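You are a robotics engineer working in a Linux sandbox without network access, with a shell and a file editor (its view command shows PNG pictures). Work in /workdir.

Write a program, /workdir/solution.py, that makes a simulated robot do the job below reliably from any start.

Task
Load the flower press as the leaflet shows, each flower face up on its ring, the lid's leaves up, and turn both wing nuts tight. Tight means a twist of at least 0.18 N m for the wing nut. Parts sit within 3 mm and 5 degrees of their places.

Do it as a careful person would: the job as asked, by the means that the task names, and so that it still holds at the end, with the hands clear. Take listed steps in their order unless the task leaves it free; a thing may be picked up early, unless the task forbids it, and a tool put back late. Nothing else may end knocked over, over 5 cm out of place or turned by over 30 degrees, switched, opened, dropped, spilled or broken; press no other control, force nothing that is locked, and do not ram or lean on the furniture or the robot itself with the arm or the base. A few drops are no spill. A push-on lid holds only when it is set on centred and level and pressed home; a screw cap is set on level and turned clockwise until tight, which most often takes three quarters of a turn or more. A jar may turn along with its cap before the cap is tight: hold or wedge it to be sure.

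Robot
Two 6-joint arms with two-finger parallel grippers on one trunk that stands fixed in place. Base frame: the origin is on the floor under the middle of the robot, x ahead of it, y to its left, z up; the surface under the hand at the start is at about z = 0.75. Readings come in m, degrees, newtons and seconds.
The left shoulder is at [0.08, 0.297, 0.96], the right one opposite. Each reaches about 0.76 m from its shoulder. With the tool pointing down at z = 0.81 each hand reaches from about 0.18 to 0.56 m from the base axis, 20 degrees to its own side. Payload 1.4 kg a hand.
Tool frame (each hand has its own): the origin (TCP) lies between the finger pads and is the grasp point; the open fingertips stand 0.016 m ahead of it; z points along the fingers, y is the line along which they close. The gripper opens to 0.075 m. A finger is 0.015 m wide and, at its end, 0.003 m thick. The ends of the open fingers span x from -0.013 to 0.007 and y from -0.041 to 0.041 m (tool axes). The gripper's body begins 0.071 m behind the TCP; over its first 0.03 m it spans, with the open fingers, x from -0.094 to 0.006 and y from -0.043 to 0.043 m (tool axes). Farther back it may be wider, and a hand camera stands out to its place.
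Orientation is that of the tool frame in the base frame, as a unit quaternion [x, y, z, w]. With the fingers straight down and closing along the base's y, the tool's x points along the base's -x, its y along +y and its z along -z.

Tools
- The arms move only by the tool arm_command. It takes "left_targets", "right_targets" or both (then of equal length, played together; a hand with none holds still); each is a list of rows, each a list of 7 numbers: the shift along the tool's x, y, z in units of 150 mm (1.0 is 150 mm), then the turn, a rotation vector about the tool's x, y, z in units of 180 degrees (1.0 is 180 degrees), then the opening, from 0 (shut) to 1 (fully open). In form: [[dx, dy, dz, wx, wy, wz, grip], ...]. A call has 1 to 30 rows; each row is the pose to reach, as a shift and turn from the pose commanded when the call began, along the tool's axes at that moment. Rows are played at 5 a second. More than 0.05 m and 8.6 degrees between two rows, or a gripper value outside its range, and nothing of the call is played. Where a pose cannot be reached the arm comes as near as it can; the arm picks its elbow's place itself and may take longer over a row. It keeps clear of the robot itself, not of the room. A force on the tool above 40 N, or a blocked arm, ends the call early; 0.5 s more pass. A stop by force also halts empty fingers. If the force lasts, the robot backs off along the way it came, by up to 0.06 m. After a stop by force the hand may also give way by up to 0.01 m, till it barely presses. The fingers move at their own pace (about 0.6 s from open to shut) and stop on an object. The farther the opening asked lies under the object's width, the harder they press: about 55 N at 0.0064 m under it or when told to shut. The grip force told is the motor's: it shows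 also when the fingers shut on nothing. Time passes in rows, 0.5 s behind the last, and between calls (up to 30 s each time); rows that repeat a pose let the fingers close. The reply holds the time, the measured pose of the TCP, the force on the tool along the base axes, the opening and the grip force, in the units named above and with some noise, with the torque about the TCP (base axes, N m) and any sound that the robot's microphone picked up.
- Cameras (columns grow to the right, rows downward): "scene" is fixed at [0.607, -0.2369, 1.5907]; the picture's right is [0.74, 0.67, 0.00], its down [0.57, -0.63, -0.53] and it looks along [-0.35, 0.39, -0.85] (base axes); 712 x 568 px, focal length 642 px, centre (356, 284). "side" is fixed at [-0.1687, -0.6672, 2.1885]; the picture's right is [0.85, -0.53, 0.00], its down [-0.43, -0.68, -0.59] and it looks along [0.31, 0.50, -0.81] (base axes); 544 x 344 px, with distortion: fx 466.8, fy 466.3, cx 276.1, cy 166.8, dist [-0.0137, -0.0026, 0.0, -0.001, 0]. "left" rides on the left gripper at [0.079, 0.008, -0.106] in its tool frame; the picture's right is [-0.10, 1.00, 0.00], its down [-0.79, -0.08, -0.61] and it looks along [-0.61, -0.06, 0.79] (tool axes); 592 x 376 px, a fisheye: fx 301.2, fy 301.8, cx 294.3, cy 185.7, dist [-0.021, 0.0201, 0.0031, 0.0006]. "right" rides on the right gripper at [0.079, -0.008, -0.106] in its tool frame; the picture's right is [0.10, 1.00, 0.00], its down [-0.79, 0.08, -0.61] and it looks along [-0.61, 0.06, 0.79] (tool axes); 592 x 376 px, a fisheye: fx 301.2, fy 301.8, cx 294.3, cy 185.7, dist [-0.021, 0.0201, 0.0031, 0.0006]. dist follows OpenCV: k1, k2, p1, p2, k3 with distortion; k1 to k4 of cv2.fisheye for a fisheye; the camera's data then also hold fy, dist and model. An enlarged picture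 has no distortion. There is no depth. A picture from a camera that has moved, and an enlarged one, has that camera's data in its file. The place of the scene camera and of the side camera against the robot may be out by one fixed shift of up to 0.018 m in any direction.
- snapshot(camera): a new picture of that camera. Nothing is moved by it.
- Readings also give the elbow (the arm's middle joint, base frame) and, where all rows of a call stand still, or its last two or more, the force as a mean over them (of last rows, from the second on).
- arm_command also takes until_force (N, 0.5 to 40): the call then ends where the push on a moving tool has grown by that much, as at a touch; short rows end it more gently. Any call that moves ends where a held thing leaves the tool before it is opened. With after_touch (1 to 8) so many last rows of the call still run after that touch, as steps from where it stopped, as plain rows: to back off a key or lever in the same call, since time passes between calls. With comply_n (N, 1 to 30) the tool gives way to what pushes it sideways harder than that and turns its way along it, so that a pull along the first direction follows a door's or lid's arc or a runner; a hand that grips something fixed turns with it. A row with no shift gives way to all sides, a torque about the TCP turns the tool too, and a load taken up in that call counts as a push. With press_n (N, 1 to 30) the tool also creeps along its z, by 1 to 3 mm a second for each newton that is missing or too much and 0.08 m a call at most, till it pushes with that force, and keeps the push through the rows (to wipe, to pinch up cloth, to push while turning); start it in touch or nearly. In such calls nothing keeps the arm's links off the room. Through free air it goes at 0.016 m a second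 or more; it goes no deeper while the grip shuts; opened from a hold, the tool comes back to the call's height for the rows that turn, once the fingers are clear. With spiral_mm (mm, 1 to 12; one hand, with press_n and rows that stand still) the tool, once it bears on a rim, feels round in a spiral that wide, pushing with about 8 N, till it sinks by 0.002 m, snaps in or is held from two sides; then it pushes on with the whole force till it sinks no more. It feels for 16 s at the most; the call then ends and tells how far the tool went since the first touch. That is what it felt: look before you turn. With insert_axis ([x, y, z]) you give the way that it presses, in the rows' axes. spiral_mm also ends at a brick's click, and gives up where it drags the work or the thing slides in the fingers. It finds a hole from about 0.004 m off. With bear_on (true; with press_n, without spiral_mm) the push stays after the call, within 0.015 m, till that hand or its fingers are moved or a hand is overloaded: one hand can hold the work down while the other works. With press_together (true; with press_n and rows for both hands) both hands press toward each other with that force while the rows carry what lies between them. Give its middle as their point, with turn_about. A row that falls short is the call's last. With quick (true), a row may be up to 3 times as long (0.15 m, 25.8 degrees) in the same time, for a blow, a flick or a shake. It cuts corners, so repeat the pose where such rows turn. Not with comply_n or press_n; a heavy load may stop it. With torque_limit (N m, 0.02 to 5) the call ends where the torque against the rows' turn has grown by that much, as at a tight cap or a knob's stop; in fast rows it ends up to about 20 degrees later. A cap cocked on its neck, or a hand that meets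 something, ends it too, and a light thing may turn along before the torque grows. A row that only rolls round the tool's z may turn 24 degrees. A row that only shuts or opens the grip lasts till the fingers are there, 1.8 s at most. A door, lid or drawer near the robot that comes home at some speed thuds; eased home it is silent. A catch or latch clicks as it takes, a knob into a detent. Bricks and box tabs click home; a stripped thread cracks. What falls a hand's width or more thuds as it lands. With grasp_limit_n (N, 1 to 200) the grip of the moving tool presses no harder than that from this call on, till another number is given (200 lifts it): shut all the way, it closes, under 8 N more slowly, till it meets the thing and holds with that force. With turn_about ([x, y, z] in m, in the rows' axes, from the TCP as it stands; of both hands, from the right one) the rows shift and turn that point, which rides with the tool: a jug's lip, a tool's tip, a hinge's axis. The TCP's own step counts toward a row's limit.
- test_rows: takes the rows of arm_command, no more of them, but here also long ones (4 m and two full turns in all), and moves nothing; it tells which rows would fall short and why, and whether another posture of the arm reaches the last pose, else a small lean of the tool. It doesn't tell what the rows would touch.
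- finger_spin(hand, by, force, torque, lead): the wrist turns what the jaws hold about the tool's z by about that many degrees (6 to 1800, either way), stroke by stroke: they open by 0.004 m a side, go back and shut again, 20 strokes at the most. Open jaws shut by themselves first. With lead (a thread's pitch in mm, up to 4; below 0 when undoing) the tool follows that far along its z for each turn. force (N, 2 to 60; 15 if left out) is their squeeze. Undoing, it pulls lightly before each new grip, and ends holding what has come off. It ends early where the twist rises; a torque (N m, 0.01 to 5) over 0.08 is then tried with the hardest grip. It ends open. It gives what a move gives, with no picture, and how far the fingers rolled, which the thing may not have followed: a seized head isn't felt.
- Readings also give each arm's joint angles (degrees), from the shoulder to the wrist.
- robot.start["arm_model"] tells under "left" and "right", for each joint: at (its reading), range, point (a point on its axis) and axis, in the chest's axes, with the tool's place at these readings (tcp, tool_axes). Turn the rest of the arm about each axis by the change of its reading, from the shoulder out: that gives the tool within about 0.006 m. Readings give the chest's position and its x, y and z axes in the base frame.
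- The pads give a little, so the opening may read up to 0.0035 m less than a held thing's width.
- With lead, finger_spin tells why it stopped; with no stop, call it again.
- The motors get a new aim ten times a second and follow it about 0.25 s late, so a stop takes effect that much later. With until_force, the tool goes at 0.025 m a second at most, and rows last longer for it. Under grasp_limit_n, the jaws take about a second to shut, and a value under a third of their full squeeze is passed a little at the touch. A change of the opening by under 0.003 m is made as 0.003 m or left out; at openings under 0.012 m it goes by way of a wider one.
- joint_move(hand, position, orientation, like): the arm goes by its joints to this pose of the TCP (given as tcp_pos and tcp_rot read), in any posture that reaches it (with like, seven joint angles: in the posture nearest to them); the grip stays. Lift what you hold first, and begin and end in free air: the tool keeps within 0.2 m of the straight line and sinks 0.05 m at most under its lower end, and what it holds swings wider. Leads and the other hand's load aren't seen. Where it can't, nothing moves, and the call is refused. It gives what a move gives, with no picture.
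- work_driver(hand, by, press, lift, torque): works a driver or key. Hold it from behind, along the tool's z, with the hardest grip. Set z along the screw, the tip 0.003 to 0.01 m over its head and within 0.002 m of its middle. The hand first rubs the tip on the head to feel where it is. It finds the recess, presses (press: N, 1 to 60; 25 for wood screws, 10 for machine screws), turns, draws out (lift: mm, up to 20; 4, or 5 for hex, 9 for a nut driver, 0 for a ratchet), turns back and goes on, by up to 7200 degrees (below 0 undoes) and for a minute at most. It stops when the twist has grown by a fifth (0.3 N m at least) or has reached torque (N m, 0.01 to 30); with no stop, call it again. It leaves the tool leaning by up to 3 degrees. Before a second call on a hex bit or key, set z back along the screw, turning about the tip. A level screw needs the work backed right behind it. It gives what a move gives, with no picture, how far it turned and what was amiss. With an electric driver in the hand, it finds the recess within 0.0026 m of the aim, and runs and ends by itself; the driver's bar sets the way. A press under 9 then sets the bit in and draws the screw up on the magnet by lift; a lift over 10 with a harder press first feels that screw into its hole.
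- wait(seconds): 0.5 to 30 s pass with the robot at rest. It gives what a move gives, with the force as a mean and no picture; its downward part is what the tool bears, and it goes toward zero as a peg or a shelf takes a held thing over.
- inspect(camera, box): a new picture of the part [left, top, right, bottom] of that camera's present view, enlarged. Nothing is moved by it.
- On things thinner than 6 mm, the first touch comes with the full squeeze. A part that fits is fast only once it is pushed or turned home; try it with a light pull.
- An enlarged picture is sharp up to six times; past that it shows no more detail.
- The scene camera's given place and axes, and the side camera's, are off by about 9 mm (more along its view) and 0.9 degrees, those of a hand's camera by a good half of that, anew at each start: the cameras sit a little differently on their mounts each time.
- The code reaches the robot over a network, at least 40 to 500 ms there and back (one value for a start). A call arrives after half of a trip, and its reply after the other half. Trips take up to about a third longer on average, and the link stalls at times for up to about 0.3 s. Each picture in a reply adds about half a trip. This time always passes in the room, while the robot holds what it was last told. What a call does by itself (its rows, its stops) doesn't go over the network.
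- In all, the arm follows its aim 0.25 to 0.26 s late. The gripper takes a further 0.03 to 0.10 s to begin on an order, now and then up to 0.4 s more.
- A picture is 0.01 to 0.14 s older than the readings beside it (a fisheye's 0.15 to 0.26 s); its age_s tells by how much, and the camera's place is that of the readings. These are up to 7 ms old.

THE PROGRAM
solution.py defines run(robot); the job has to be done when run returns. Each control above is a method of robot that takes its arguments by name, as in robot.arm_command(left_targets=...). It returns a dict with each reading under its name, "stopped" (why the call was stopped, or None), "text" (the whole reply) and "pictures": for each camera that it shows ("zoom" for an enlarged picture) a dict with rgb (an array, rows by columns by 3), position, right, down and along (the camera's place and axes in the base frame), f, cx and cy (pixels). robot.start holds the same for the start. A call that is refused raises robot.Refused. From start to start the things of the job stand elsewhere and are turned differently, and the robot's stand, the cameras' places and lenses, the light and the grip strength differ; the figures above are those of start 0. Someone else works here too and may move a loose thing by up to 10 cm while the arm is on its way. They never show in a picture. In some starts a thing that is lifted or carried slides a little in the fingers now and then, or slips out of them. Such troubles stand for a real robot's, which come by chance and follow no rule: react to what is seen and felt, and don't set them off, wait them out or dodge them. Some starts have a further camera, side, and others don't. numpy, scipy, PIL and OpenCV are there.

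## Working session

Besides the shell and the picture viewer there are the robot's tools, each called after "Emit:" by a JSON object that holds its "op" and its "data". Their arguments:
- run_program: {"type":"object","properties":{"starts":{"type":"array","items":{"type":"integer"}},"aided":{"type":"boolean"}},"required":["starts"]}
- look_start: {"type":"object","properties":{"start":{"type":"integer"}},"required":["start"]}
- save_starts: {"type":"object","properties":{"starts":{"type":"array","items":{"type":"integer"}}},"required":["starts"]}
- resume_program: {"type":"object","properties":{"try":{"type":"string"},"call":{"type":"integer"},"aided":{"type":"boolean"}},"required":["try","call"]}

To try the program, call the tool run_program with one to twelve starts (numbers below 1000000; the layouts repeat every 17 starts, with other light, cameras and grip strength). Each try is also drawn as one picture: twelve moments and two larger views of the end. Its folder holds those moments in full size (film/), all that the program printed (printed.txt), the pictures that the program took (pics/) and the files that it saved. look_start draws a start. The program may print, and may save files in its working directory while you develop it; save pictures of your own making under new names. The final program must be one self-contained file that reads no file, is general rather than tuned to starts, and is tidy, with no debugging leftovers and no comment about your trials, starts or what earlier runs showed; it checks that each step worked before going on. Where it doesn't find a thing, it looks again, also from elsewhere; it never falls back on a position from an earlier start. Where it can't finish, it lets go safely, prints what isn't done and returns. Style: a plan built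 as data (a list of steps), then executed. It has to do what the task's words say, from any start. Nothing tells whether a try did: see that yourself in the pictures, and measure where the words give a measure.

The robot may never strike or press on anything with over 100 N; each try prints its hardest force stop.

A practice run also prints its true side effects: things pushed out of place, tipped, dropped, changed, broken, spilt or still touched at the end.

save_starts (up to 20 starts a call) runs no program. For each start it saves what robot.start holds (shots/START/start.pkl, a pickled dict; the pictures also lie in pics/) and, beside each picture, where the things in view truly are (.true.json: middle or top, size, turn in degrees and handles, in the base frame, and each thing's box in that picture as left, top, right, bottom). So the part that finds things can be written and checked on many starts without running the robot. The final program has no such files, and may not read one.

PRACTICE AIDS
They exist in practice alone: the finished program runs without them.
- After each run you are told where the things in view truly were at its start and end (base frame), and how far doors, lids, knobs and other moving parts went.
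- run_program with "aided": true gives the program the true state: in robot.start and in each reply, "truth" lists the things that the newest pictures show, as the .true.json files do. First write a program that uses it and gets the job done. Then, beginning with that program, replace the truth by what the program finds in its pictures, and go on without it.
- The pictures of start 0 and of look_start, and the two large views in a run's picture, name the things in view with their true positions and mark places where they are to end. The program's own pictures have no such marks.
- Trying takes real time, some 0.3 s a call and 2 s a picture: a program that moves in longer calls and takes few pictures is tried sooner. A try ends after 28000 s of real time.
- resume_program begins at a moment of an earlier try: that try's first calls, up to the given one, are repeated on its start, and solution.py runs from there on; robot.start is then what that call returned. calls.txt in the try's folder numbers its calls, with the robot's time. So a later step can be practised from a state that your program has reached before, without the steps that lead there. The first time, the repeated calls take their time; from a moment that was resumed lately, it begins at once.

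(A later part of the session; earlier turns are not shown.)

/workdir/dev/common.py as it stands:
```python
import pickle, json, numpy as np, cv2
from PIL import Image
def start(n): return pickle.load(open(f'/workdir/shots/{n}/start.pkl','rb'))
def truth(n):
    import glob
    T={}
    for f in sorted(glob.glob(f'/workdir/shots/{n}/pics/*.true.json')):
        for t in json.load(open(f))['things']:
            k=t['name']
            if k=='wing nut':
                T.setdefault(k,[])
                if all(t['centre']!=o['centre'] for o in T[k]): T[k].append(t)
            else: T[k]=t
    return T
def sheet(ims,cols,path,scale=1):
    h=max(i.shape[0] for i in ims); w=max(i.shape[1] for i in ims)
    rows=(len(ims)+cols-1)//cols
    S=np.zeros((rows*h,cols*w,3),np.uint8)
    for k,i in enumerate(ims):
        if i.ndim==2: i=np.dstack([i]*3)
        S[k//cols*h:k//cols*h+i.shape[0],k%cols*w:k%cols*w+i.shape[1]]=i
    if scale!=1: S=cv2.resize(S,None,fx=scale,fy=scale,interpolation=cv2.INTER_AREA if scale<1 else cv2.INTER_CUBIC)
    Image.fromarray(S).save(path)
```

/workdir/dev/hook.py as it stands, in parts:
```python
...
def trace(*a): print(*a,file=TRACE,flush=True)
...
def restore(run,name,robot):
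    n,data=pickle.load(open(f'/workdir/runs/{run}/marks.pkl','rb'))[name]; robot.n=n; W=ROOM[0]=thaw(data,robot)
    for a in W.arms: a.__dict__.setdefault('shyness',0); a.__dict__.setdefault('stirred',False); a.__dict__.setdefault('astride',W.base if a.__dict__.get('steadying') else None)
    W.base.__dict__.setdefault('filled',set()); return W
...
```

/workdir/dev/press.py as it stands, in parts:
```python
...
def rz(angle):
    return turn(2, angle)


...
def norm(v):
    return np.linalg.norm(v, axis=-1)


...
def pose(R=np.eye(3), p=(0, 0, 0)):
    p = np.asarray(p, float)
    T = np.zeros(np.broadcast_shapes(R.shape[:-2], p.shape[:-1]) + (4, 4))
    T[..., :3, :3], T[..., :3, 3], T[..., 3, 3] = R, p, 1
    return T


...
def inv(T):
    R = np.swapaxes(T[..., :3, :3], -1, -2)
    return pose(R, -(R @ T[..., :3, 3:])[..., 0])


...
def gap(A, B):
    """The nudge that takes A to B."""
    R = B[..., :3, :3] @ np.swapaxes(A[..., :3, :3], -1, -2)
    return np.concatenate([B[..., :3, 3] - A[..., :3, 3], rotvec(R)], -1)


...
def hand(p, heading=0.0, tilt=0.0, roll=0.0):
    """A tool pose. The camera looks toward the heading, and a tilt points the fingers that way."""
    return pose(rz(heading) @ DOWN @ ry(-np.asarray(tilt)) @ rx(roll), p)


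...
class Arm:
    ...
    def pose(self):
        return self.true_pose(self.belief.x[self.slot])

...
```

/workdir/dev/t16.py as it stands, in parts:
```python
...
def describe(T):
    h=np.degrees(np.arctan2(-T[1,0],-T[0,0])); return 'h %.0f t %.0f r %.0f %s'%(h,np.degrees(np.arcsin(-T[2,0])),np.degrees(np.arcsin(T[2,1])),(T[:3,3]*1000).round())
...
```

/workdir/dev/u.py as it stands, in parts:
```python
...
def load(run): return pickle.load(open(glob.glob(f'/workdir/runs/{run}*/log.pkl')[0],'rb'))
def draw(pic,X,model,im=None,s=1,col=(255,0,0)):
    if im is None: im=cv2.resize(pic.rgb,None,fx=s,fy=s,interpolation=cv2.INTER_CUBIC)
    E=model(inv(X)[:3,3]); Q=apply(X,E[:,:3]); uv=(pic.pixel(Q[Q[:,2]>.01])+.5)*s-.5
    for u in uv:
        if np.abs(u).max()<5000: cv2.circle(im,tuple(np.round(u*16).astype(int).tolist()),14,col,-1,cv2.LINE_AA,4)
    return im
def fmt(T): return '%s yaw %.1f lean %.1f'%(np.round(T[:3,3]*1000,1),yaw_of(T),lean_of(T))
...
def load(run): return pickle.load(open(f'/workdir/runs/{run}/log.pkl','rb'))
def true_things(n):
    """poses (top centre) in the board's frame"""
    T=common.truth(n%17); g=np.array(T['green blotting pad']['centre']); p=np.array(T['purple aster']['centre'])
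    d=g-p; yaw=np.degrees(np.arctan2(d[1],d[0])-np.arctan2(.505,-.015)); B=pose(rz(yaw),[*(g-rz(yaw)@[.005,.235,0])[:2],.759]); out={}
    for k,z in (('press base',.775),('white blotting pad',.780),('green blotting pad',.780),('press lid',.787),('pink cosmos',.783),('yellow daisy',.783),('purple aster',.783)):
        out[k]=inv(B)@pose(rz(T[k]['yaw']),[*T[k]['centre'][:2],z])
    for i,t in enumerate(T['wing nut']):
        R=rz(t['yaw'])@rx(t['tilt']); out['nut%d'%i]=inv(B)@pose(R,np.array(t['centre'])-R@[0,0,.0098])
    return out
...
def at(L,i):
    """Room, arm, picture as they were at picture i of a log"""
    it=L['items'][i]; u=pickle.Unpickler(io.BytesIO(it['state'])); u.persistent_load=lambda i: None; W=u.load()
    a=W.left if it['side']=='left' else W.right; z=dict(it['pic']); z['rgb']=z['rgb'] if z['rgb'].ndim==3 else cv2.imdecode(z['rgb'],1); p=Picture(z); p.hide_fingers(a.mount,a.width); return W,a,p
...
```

```bash
cd /workdir/dev && cat > t24.py <<'E'
from u import *
import hook,os,re
class R: n=0
rows=[]
for d in sorted(glob.glob('/workdir/runs/030_start*')):
    run=os.path.basename(d); n=int(run.split('start')[1])%17; M=pickle.load(open(d+'/marks.pkl','rb')); W=hook.restore(run,max(M),R())
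    T=common.truth(n); g=np.array(T['green blotting pad']['centre']); p=np.array(T['purple aster']['centre']); dd=g-p; yaw=np.degrees(np.arctan2(dd[1],dd[0])-np.arctan2(.505,-.015)); B=pose(rz(yaw),[*(g-rz(yaw)@[.005,.235,0])[:2],.759])
    C=B@inv(W.board.pose); s=''
    for a in W.arms:
        e=W.belief.x[a.slot]; errs=[]
        for P in (hand((.31,.25*a.sign,1.0)),hand((.4,.15*a.sign,.8)),hand((.45,0,.8))):
            a.reading=P; errs.append(gap(P,C@a.pose)[:3]*1000)
        rows.append(np.r_[e[3],e[5],np.ravel(errs)])
        s+=' | %s d4 %.1f d6 %.1f foot %s tcp err %s'%(a.side[0],e[3],e[5],(e[6:9]*1000).round(),np.round(errs).astype(int).tolist())
    print(run[4:],'global',(gap(B,W.board.pose)*np.repeat([1000,1],3))[[0,1,5]].round(1),s)
rows=np.array(rows); print(rows.mean(0),rows.std(0)); print(np.corrcoef(rows.T)[0])
E
python3 t24.py
```

```text
start36 global [-4.2 -2.6 -0.1]  | l d4 1.3 d6 0.3 foot [ 2.  0. -1.] tcp err [[1, 2, 0], [1, 4, 0], [2, 6, -1]] | r d4 3.0 d6 -0.9 foot [ 5. -1. -4.] tcp err [[-2, -3, -1], [-1, -5, -1], [1, -8, -1]]
start37 global [11.4 -2.6  0.1]  | l d4 -3.7 d6 3.5 foot [-4.  3.  1.] tcp err [[-1, 0, 0], [-1, -3, 1], [-2, -5, 1]] | r d4 0.6 d6 -0.2 foot [15. -3. -2.] tcp err [[-3, 1, 0], [-1, -3, 1], [2, -5, 2]]
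start41 global [4.4 2.8 0.4]  | l d4 -1.8 d6 1.7 foot [-5. -0.  1.] tcp err [[-1, 0, -1], [-1, -2, -1], [-1, -3, -2]] | r d4 -0.8 d6 -1.1 foot [ 1.  1. -5.] tcp err [[-4, 2, -3], [-1, 1, -2], [0, 1, -3]]
start42 global [ 3.1  1.1 -0. ]  | l d4 -3.5 d6 -4.1 foot [-14.   3.   2.] tcp err [[-3, -1, 1], [-3, -1, 1], [-4, -2, 0]] | r d4 0.7 d6 -1.0 foot [ 6. -4. -3.] tcp err [[-4, 0, -2], [-4, -4, -1], [-1, -6, -2]]
start43 global [14.8  0.1  0.1]  | l d4 -4.1 d6 2.3 foot [-5.  0.  1.] tcp err [[-1, -3, 0], [0, -6, 0], [-2, -8, 0]] | r d4 0.5 d6 -0.7 foot [15. -2. -4.] tcp err [[-2, 1, 0], [1, -1, 0], [1, -4, -1]]
start44 global [ 2.5 -3.2 -0.3]  | l d4 1.1 d6 2.3 foot [ 5.  1. -4.] tcp err [[-3, -1, 0], [-1, 3, 0], [1, 6, -1]] | r d4 -3.2 d6 1.0 foot [-14.  -3.  -2.] tcp err [[-3, 0, -3], [-2, 1, -2], [-2, 3, -3]]
start45 global [6.5 1.6 0.2]  | l d4 -1.1 d6 -3.0 foot [ 0. -2.  0.] tcp err [[1, 3, 0], [1, 1, 0], [1, 0, -1]] | r d4 -1.8 d6 0.7 foot [-1.  2. -5.] tcp err [[-3, 3, -3], [-1, 3, -1], [-1, 5, -1]]
start46 global [-7.6 -3.5 -0.4]  | l d4 2.3 d6 -5.0 foot [ 4. -2. -3.] tcp err [[-2, 3, 0], [0, 7, 0], [2, 10, 0]] | r d4 0.7 d6 -0.5 foot [-7.  2. -0.] tcp err [[-1, -1, 0], [0, -1, 1], [2, -1, 0]]
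start47 global [1.7 3.2 0.3]  | l d4 -1.3 d6 -1.5 foot [-5.  1.  0.] tcp err [[-1, 2, 0], [0, 0, 1], [-1, -2, 0]] | r d4 -0.7 d6 0.6 foot [-0.  3.  1.] tcp err [[-1, -1, 0], [-1, -2, -1], [0, -2, -3]]
start49 global [-4.6  1.1 -0.2]  | l d4 -0.9 d6 -2.8 foot [-10.   1.  -1.] tcp err [[-1, 1, 0], [0, 1, 0], [0, 1, -1]] | r d4 6.1 d6 -0.3 foot [ 14.  -1. -11.] tcp err [[-4, -5, -1], [0, -9, 0], [1, -15, 0]]
start50 global [-7.5 -2.3 -0.3]  | l d4 3.2 d6 -0.8 foot [ 9.  1. -2.] tcp err [[0, 3, 0], [0, 8, 0], [3, 11, -2]] | r d4 0.9 d6 0.9 foot [-1. -0.  2.] tcp err [[3, -2, 0], [1, -4, 0], [2, -4, -2]]
start57 global [ 9.5  1.1 -0. ]  | l d4 -1.4 d6 -2.9 foot [3. 1. 0.] tcp err [[0, -2, 1], [0, -2, 0], [-1, -2, 0]] | r d4 -3.2 d6 -3.1 foot [-3.  1.  4.] tcp err [[1, 3, 0], [0, 4, -1], [-1, 6, -3]]
[-0.3  -0.6  -1.36  0.27 -0.49 -0.55 -0.34 -0.24  0.11 -0.72 -0.99] [2.43 2.07 1.65 2.15 1.17 1.23 3.74 0.91 1.67 5.83 1.18]
[ 1.   -0.12 -0.16 -0.22 -0.04  0.25 -0.04  0.02  0.76 -0.07  0.07]
```

```bash
cd /workdir && awk '/MARK 3/{f=1} /MARK 4/{f=0} f' runs/030_start45/trace.txt | cut -c1-190 | head -90
```

```text
MARK 3 call 55
pic 19 call 58 t 152.9 left confirm take creep [-0.15 -0.75  0.13  0.04 -0.16  0.01]
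   fit white pad match 1.00 marked 1.00 seen 1.00 [-0.55 -1.11 -1.11  0.17  0.35 -0.23]
   surprise 6.0 
   settle (0.0015,) [[-0.3, -0.3, 2.0]] [ 0.11 -0.35  0.26] F [ 1.  -0.6  0.5]
   settle (0.002,) [[0.5, -0.2, 0.0]] [-0.38 -0.04  0.25] F [ 0.2  0.4 -0.1]
pic 20 call 63 t 160.3 left see_load sl creep [-0.45 -0.66  0.48 -0.01 -0.09 -0.  ]
   load white pad w 53.3 [-0.85  0.02 -0.08  0.76 -0.02  0.47]
pic 21 call 65 t 163.9 left confirm thread_plate creep [-0.48 -0.61  0.25 -0.03 -0.1   0.14]
   load white pad w 53.3 [ 0.02  0.13  0.11 -0.1   0.27 -0.  ]
   fit base match 1.00 marked 1.00 seen 0.62 [ 0.62 -2.33 -0.37 -0.11  0.37 -0.14]
   surprise 9.5 
   settle (0.003,) [[0.5, 1.3, -0.7]] [-0.06 -0.02  0.09] F [-0.1  0.8 -0.5]
   settle (0.0007,) [[-0.5, -0.8, -0.3], [1.1, 0.0, 1.4], [0.5, -0.6, 2.0]] [-0.37 -0.19 -0.06] F [ 0.3  1.1 -0.6]
pic 22 call 71 t 175.3 left see_load sl creep [-0.53 -0.44  0.28 -0.02 -0.11  0.01]
   load white pad w 53.3 [-0.08 -0.11  0.1   0.07 -1.01  0.  ]
pic 23 call 74 t 178.9 left confirm thread_plate creep [-0.3  -0.69  0.23 -0.04 -0.08  0.05]
   load white pad w 53.3 [ 0.04  0.06  0.12 -0.22  0.25 -0.02]
   fit base match 1.00 marked 1.00 seen 0.63 [ 0.52 -0.68  0.24 -0.06  0.34 -0.02]
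   surprise 0.6 
   settle (0.003,) [[0.7, 0.2, -0.5]] [ 0.02 -0.03 -0.11] F [-2.2  2.1  0.4]
   settle (0.0007,) [[0.0, 0.6, -0.2]] [ 0.17 -0.03 -0.11] F [ 0.3  0.6 -0.7]
pic 24 call 78 t 187.5 left see_load sl creep [-0.3  -0.99  0.51  0.   -0.01  0.02]
   load white pad w 53.3 [-0.04 -0.05 -0.11  0.07 -0.39 -0.  ]
pic 25 call 81 t 191.1 left confirm thread_plate creep [-0.77 -0.46 -0.01  0.03 -0.04  0.04]
   load white pad w 53.3 [0.06 0.08 0.08 0.05 0.22 0.01]
   fit base match 0.98 marked 1.00 seen 0.64 [ 0.21 -0.43  0.54 -0.2   0.26  0.09]
   surprise 0.5 
   settle (0.003,) [[0.9, 0.4, -0.2]] [ 0.21 -0.09  0.08] F [-0.5  1.3  0.6]
   settle (0.0007,) [[-1.1, -1.4, 0.3], [0.7, 1.1, 1.4], [-0.8, 0.6, 1.1], [-0.3, 0.3, -1.4]] [0.36 0.06 0.24] F [ 2.7 -3.1 -1.1]
pic 26 call 88 t 203.9 left see_load sl creep [-0.42 -0.66  0.22 -0.01  0.    0.02]
   load white pad w 53.3 [-0.06 -0.09 -0.1  -0.06 -0.05 -0.03]
pic 27 call 91 t 207.5 left confirm thread_plate creep [-0.46 -0.68  0.12  0.01 -0.04  0.03]
   load white pad w 53.3 [0.05 0.07 0.09 0.2  0.15 0.02]
   fit base match 0.96 marked 1.00 seen 0.64 [-0.08 -0.15  0.66 -0.23  0.17  0.03]
   surprise 0.4 
   settle (0.003,) [[0.4, -0.6, -0.6]] [-0.28  0.11  0.07] F [-0.4  1.2 -0.3]
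   settle (0.0007,) [[0.1, -1.4, 1.0], [-0.7, 1.9, 0.7], [0.1, -0.7, 0.7]] [-0.12  0.11  0.07] F [ 0.   0.  -0.2]
pic 28 call 97 t 218.8 left see_load sl creep [-0.58 -0.76  0.44 -0.02 -0.07  0.08]
   load white pad w 53.3 [-0.04 -0.07 -0.11 -0.2   0.01 -0.04]
t 221 c 98 Trouble (put on the white pad, rings up): the white pad does not go over the studs.
pic 29 call 107 t 237.0 right scan locate creep [ 0.33 -0.67 -0.52  0.04  0.09 -0.01]
   fit board match 0.97 marked 1.00 seen 0.35 [-0.24  2.54  0.41 -0.21  0.22  0.09]
   surprise 2.4 
   fit lid match 1.00 marked 1.00 seen 0.40 [-0.87 -0.7   0.95  0.12  0.21  0.22]
   surprise 1.9 
   fit green pad match 1.00 marked 1.00 seen 0.63 [-2.09  0.07 -0.9   0.03 -0.02 -0.16]
   surprise 1.2 
   fit white pad match 1.00 marked 1.00 seen 1.00 [-3.55  3.22  1.59  0.17 -0.3  -1.69]
   surprise 4.4 
   fit base match 0.99 marked 1.00 seen 0.70 [ 3.13  1.97  3.61 -0.06 -0.1   0.08]
   surprise 12.2 
pic 30 call 110 t 245.8 left confirm take creep [-0.42 -0.71  0.35  0.08  0.   -0.01]
   fit white pad match 1.00 marked 1.00 seen 1.00 [ 0.69 -0.11  1.14  0.25  0.19 -0.1 ]
   surprise 2.9 
   settle (0.0015,) [[-1.1, -0.6, -0.6]] [-0.07  0.02  0.19] F [ 0.5 -1.8  0.9]
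pic 31 call 115 t 253.4 left see_load sl creep [-0.38 -0.43  0.1  -0.06 -0.04  0.07]
   load white pad w 53.3 [-1.   -0.03  0.04  0.76 -0.02  0.29]
pic 32 call 117 t 256.5 left confirm thread_plate creep [-0.54 -0.62  0.06  0.02 -0.06 -0.04]
   load white pad w 53.3 [ 0.02  0.06  0.11 -0.11  0.13  0.  ]
   fit base match 0.99 marked 1.00 seen 0.66 [-1.04 -1.26 -0.03 -0.14  0.18 -0.09]
   surprise 3.4 
   settle (0.003,) [[-0.3, 1.3, -0.5]] [-0.01  0.15 -0.13] F [ 0.8 -1.6 -0.1]
   settle (0.0007,) [[-0.4, -0.1, -1.5]] [-0.1   0.06  0.2 ] F [-1.2  0.   1.1]
pic 33 call 121 t 265.1 left see_load sl creep [-0.7  -0.55  0.17  0.04 -0.    0.02]
   load white pad w 53.3 [-0.02 -0.07 -0.1   0.04 -0.08 -0.01]
pic 34 call 125 t 270.4 left confirm thread_plate creep [-0.76 -0.36  0.11 -0.06 -0.12  0.1 ]
   fit base match 0.97 marked 0.95 seen 0.99 [-1.39  0.05 -0.22  0.01  0.15  0.28]
   surprise 0.5 
t 270 c 125 Done: put on the white pad, rings up.
```

```bash
cd /workdir/dev && cat > t25.py <<'E'
from u import *
import hook,t16
L=load('030_start45'); ims=[]
for i in (21,22,24,26,28,32,33):
    W,a,p=at(L,i); it=L['items'][i]; T={x['name']:x for x in it['truth']}
    b=T.get('press base'); w=T.get('white blotting pad')
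    B=pose(rz(b['yaw']),b['centre']) if b else None
    print(i,t16.describe(a.pose),'held rel base',fmt(inv(W.base.pose)@a.pose@a.hold),'| true',b and b['centre'],b and b['yaw'],w and w['centre'],w and w['yaw'],w and w.get('tilt'))
    if i in (21,22,24,33):
        im=draw(p,inv(a.camera)@W.base.pose,W.base.edges); ims.append(draw(p,inv(a.mount)@a.hold,a.held.edges,im,col=(0,255,0)))
sheet(ims,2,'/workdir/v/a.png',1)
E
python3 t25.py
```

```text
21 h -90 t -0 r -0 [266.  11. 835.] held rel base [  0.8 -70.1  50.9] yaw 0.2 lean 0.5 | true [0.33, -0.007, 0.784] -90.0 [0.261, -0.007, 0.825] -90.0 1
22 h -91 t -0 r -1 [334.  10. 819.] held rel base [ 1.6 -0.7 34.7] yaw -0.3 lean 0.2 | true [0.329, -0.007, 0.784] -90.0 [0.329, -0.008, 0.808] -90.0 1
24 h -91 t -1 r -0 [334.  10. 821.] held rel base [ 0.2 -0.1 37.3] yaw -0.5 lean 0.3 | true [0.329, -0.008, 0.784] -90.0 [0.327, -0.009, 0.81] -91.0 1
26 h -90 t -1 r -1 [333.  10. 822.] held rel base [ 0.4 -1.2 37.7] yaw 0.1 lean 0.2 | true [0.329, -0.008, 0.784] -90.0 [0.327, -0.008, 0.811] -90.0 1
28 h -90 t -1 r -1 [333.  10. 821.] held rel base [-0.4 -0.8 37.6] yaw 0.2 lean 0.1 | true [0.329, -0.008, 0.784] -90.0 [0.327, -0.008, 0.811] -90.0 1
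32 h -90 t 0 r -0 [265.   8. 837.] held rel base [ -0.3 -71.   50.8] yaw 0.1 lean 0.3 | true [0.329, -0.008, 0.784] -90.0 [0.259, -0.008, 0.825] -90.0 1
33 h -90 t -0 r -0 [335.   9. 814.] held rel base [-0.8 -0.1 28.5] yaw 0.1 lean 0.0 | true [0.329, -0.008, 0.784] -90.0 [0.329, -0.008, 0.802] -90.0 1
```

View /workdir/v/a.png

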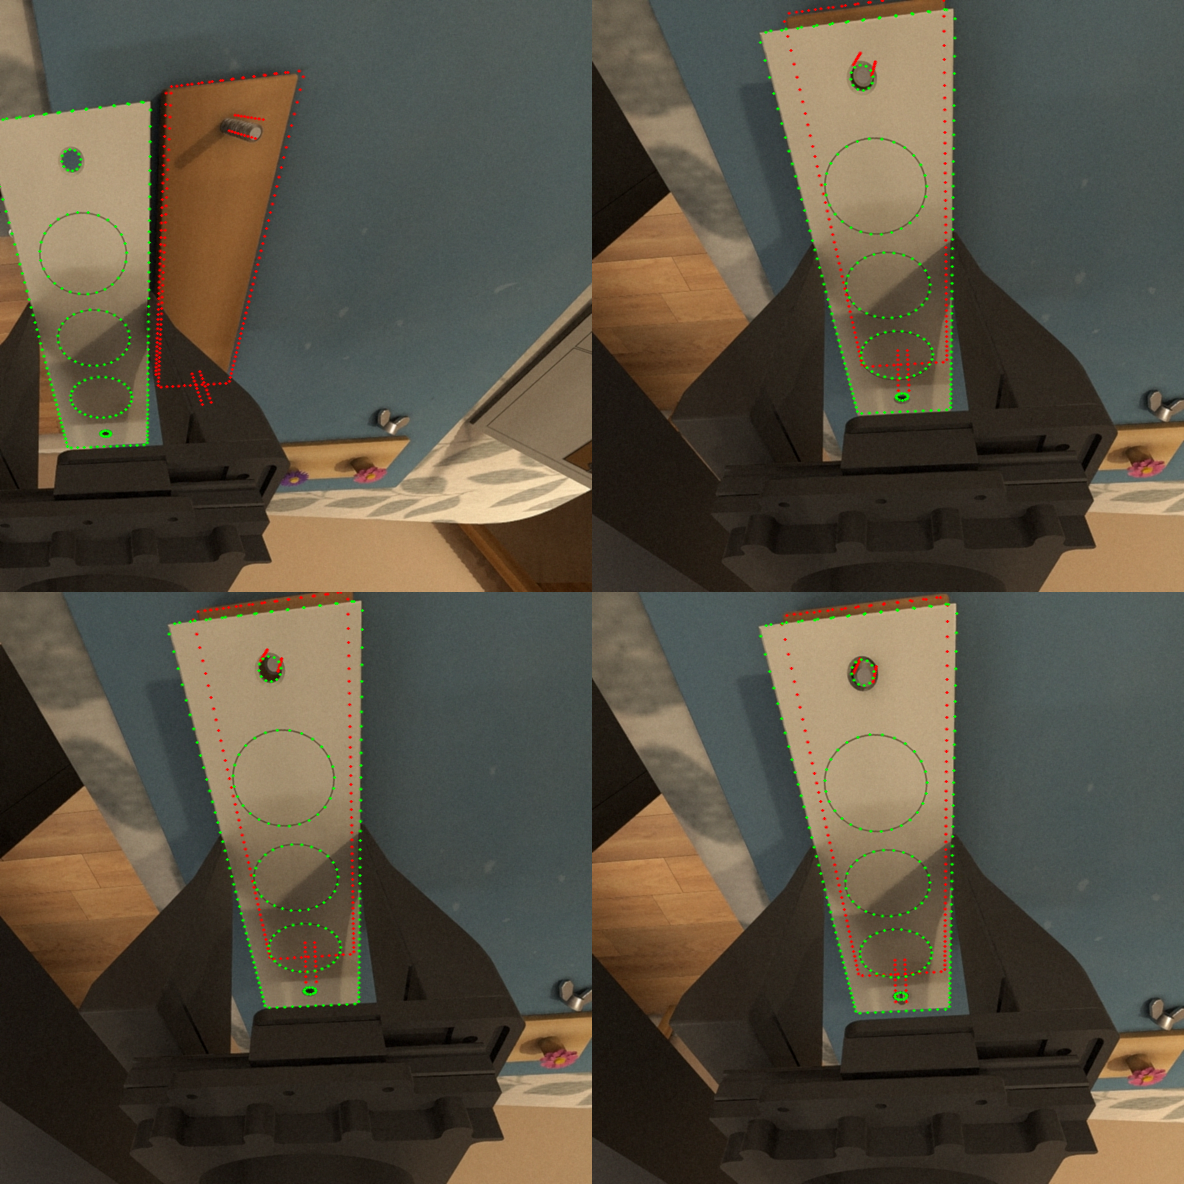

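```bash
cd /workdir/dev && cat > t26.py <<'E'
from u import *
import hook,t16,re,os
for d in sorted(glob.glob('/workdir/runs/030_start*')):
    run=os.path.basename(d); L=load(run); T=open(d+'/trace.txt').read(); out=[]
    idx=[int(m) for m in re.findall(r'pic (\d+) call \d+ t \S+ \w+ see_load',T)]
    for i in idx:
        it=L['items'][i]; u=pickle.Unpickler(io.BytesIO(it['state'])); u.persistent_load=lambda i: None; W=u.load(); a=getattr(W,it['side'])
        if a.held in (W.white,W.green,W.lid):
            X=inv(W.base.pose)@a.pose@a.hold
            if norm(X[:2,3])<.01: out.append('%s %.1f(%.1f,%.1f)'%(a.held.name[0],(X[2,3]-a.held.size[2])*1000,*X[:2,3]*1000))
    print(run[9:],' '.join(out))
E
python3 t26.py
```

```text
36 w 35.0(-2.5,1.7) w 22.7(0.2,0.6) g 24.8(0.1,0.2) l 24.7(0.4,-0.6)
37 w 24.7(0.0,0.3) g 25.8(0.7,0.5) l 21.9(0.4,0.0)
41 w 24.6(1.0,-1.2) g 23.8(0.6,0.8) l 23.5(-0.6,0.6)
42 w 23.9(1.3,-0.3) g 24.2(1.2,0.6) l 21.9(-1.0,-0.6)
43 w 26.5(-1.2,0.3) g 31.7(-0.7,0.5) g 26.3(2.1,0.5) l 24.9(0.1,-0.6)
44 w 26.3(-0.7,0.3) g 24.4(0.5,2.2) l 32.1(-0.3,1.4) l 32.5(-1.5,0.3) l 22.9(0.3,-0.4)
45 w 29.7(1.6,-0.7) w 32.3(0.2,-0.1) w 32.7(0.4,-1.2) w 32.6(-0.4,-0.8) w 23.5(-0.8,-0.1) g 25.4(0.7,-1.9) l 32.8(1.5,-1.9) l 33.1(0.3,-0.5) l 32.6(-0.3,-1.0) l 32.9(0.8,-0.9) l 32.8(0.9,-1.8) l 32.5(1.1,-1.5) l 27.0(0.8,-0.1)
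46 w 25.4(-0.1,0.4)
47 w 24.1(0.8,-1.3) g 23.5(0.5,0.2) l 21.6(-0.3,0.4)
49 w 24.8(0.7,0.3) g 25.4(0.9,-2.1) l 23.4(0.7,-0.6)
50 w 25.0(0.3,0.6)
57 w 22.6(0.6,0.8) g 25.3(0.6,-0.4) l 24.8(0.7,-0.2)
```

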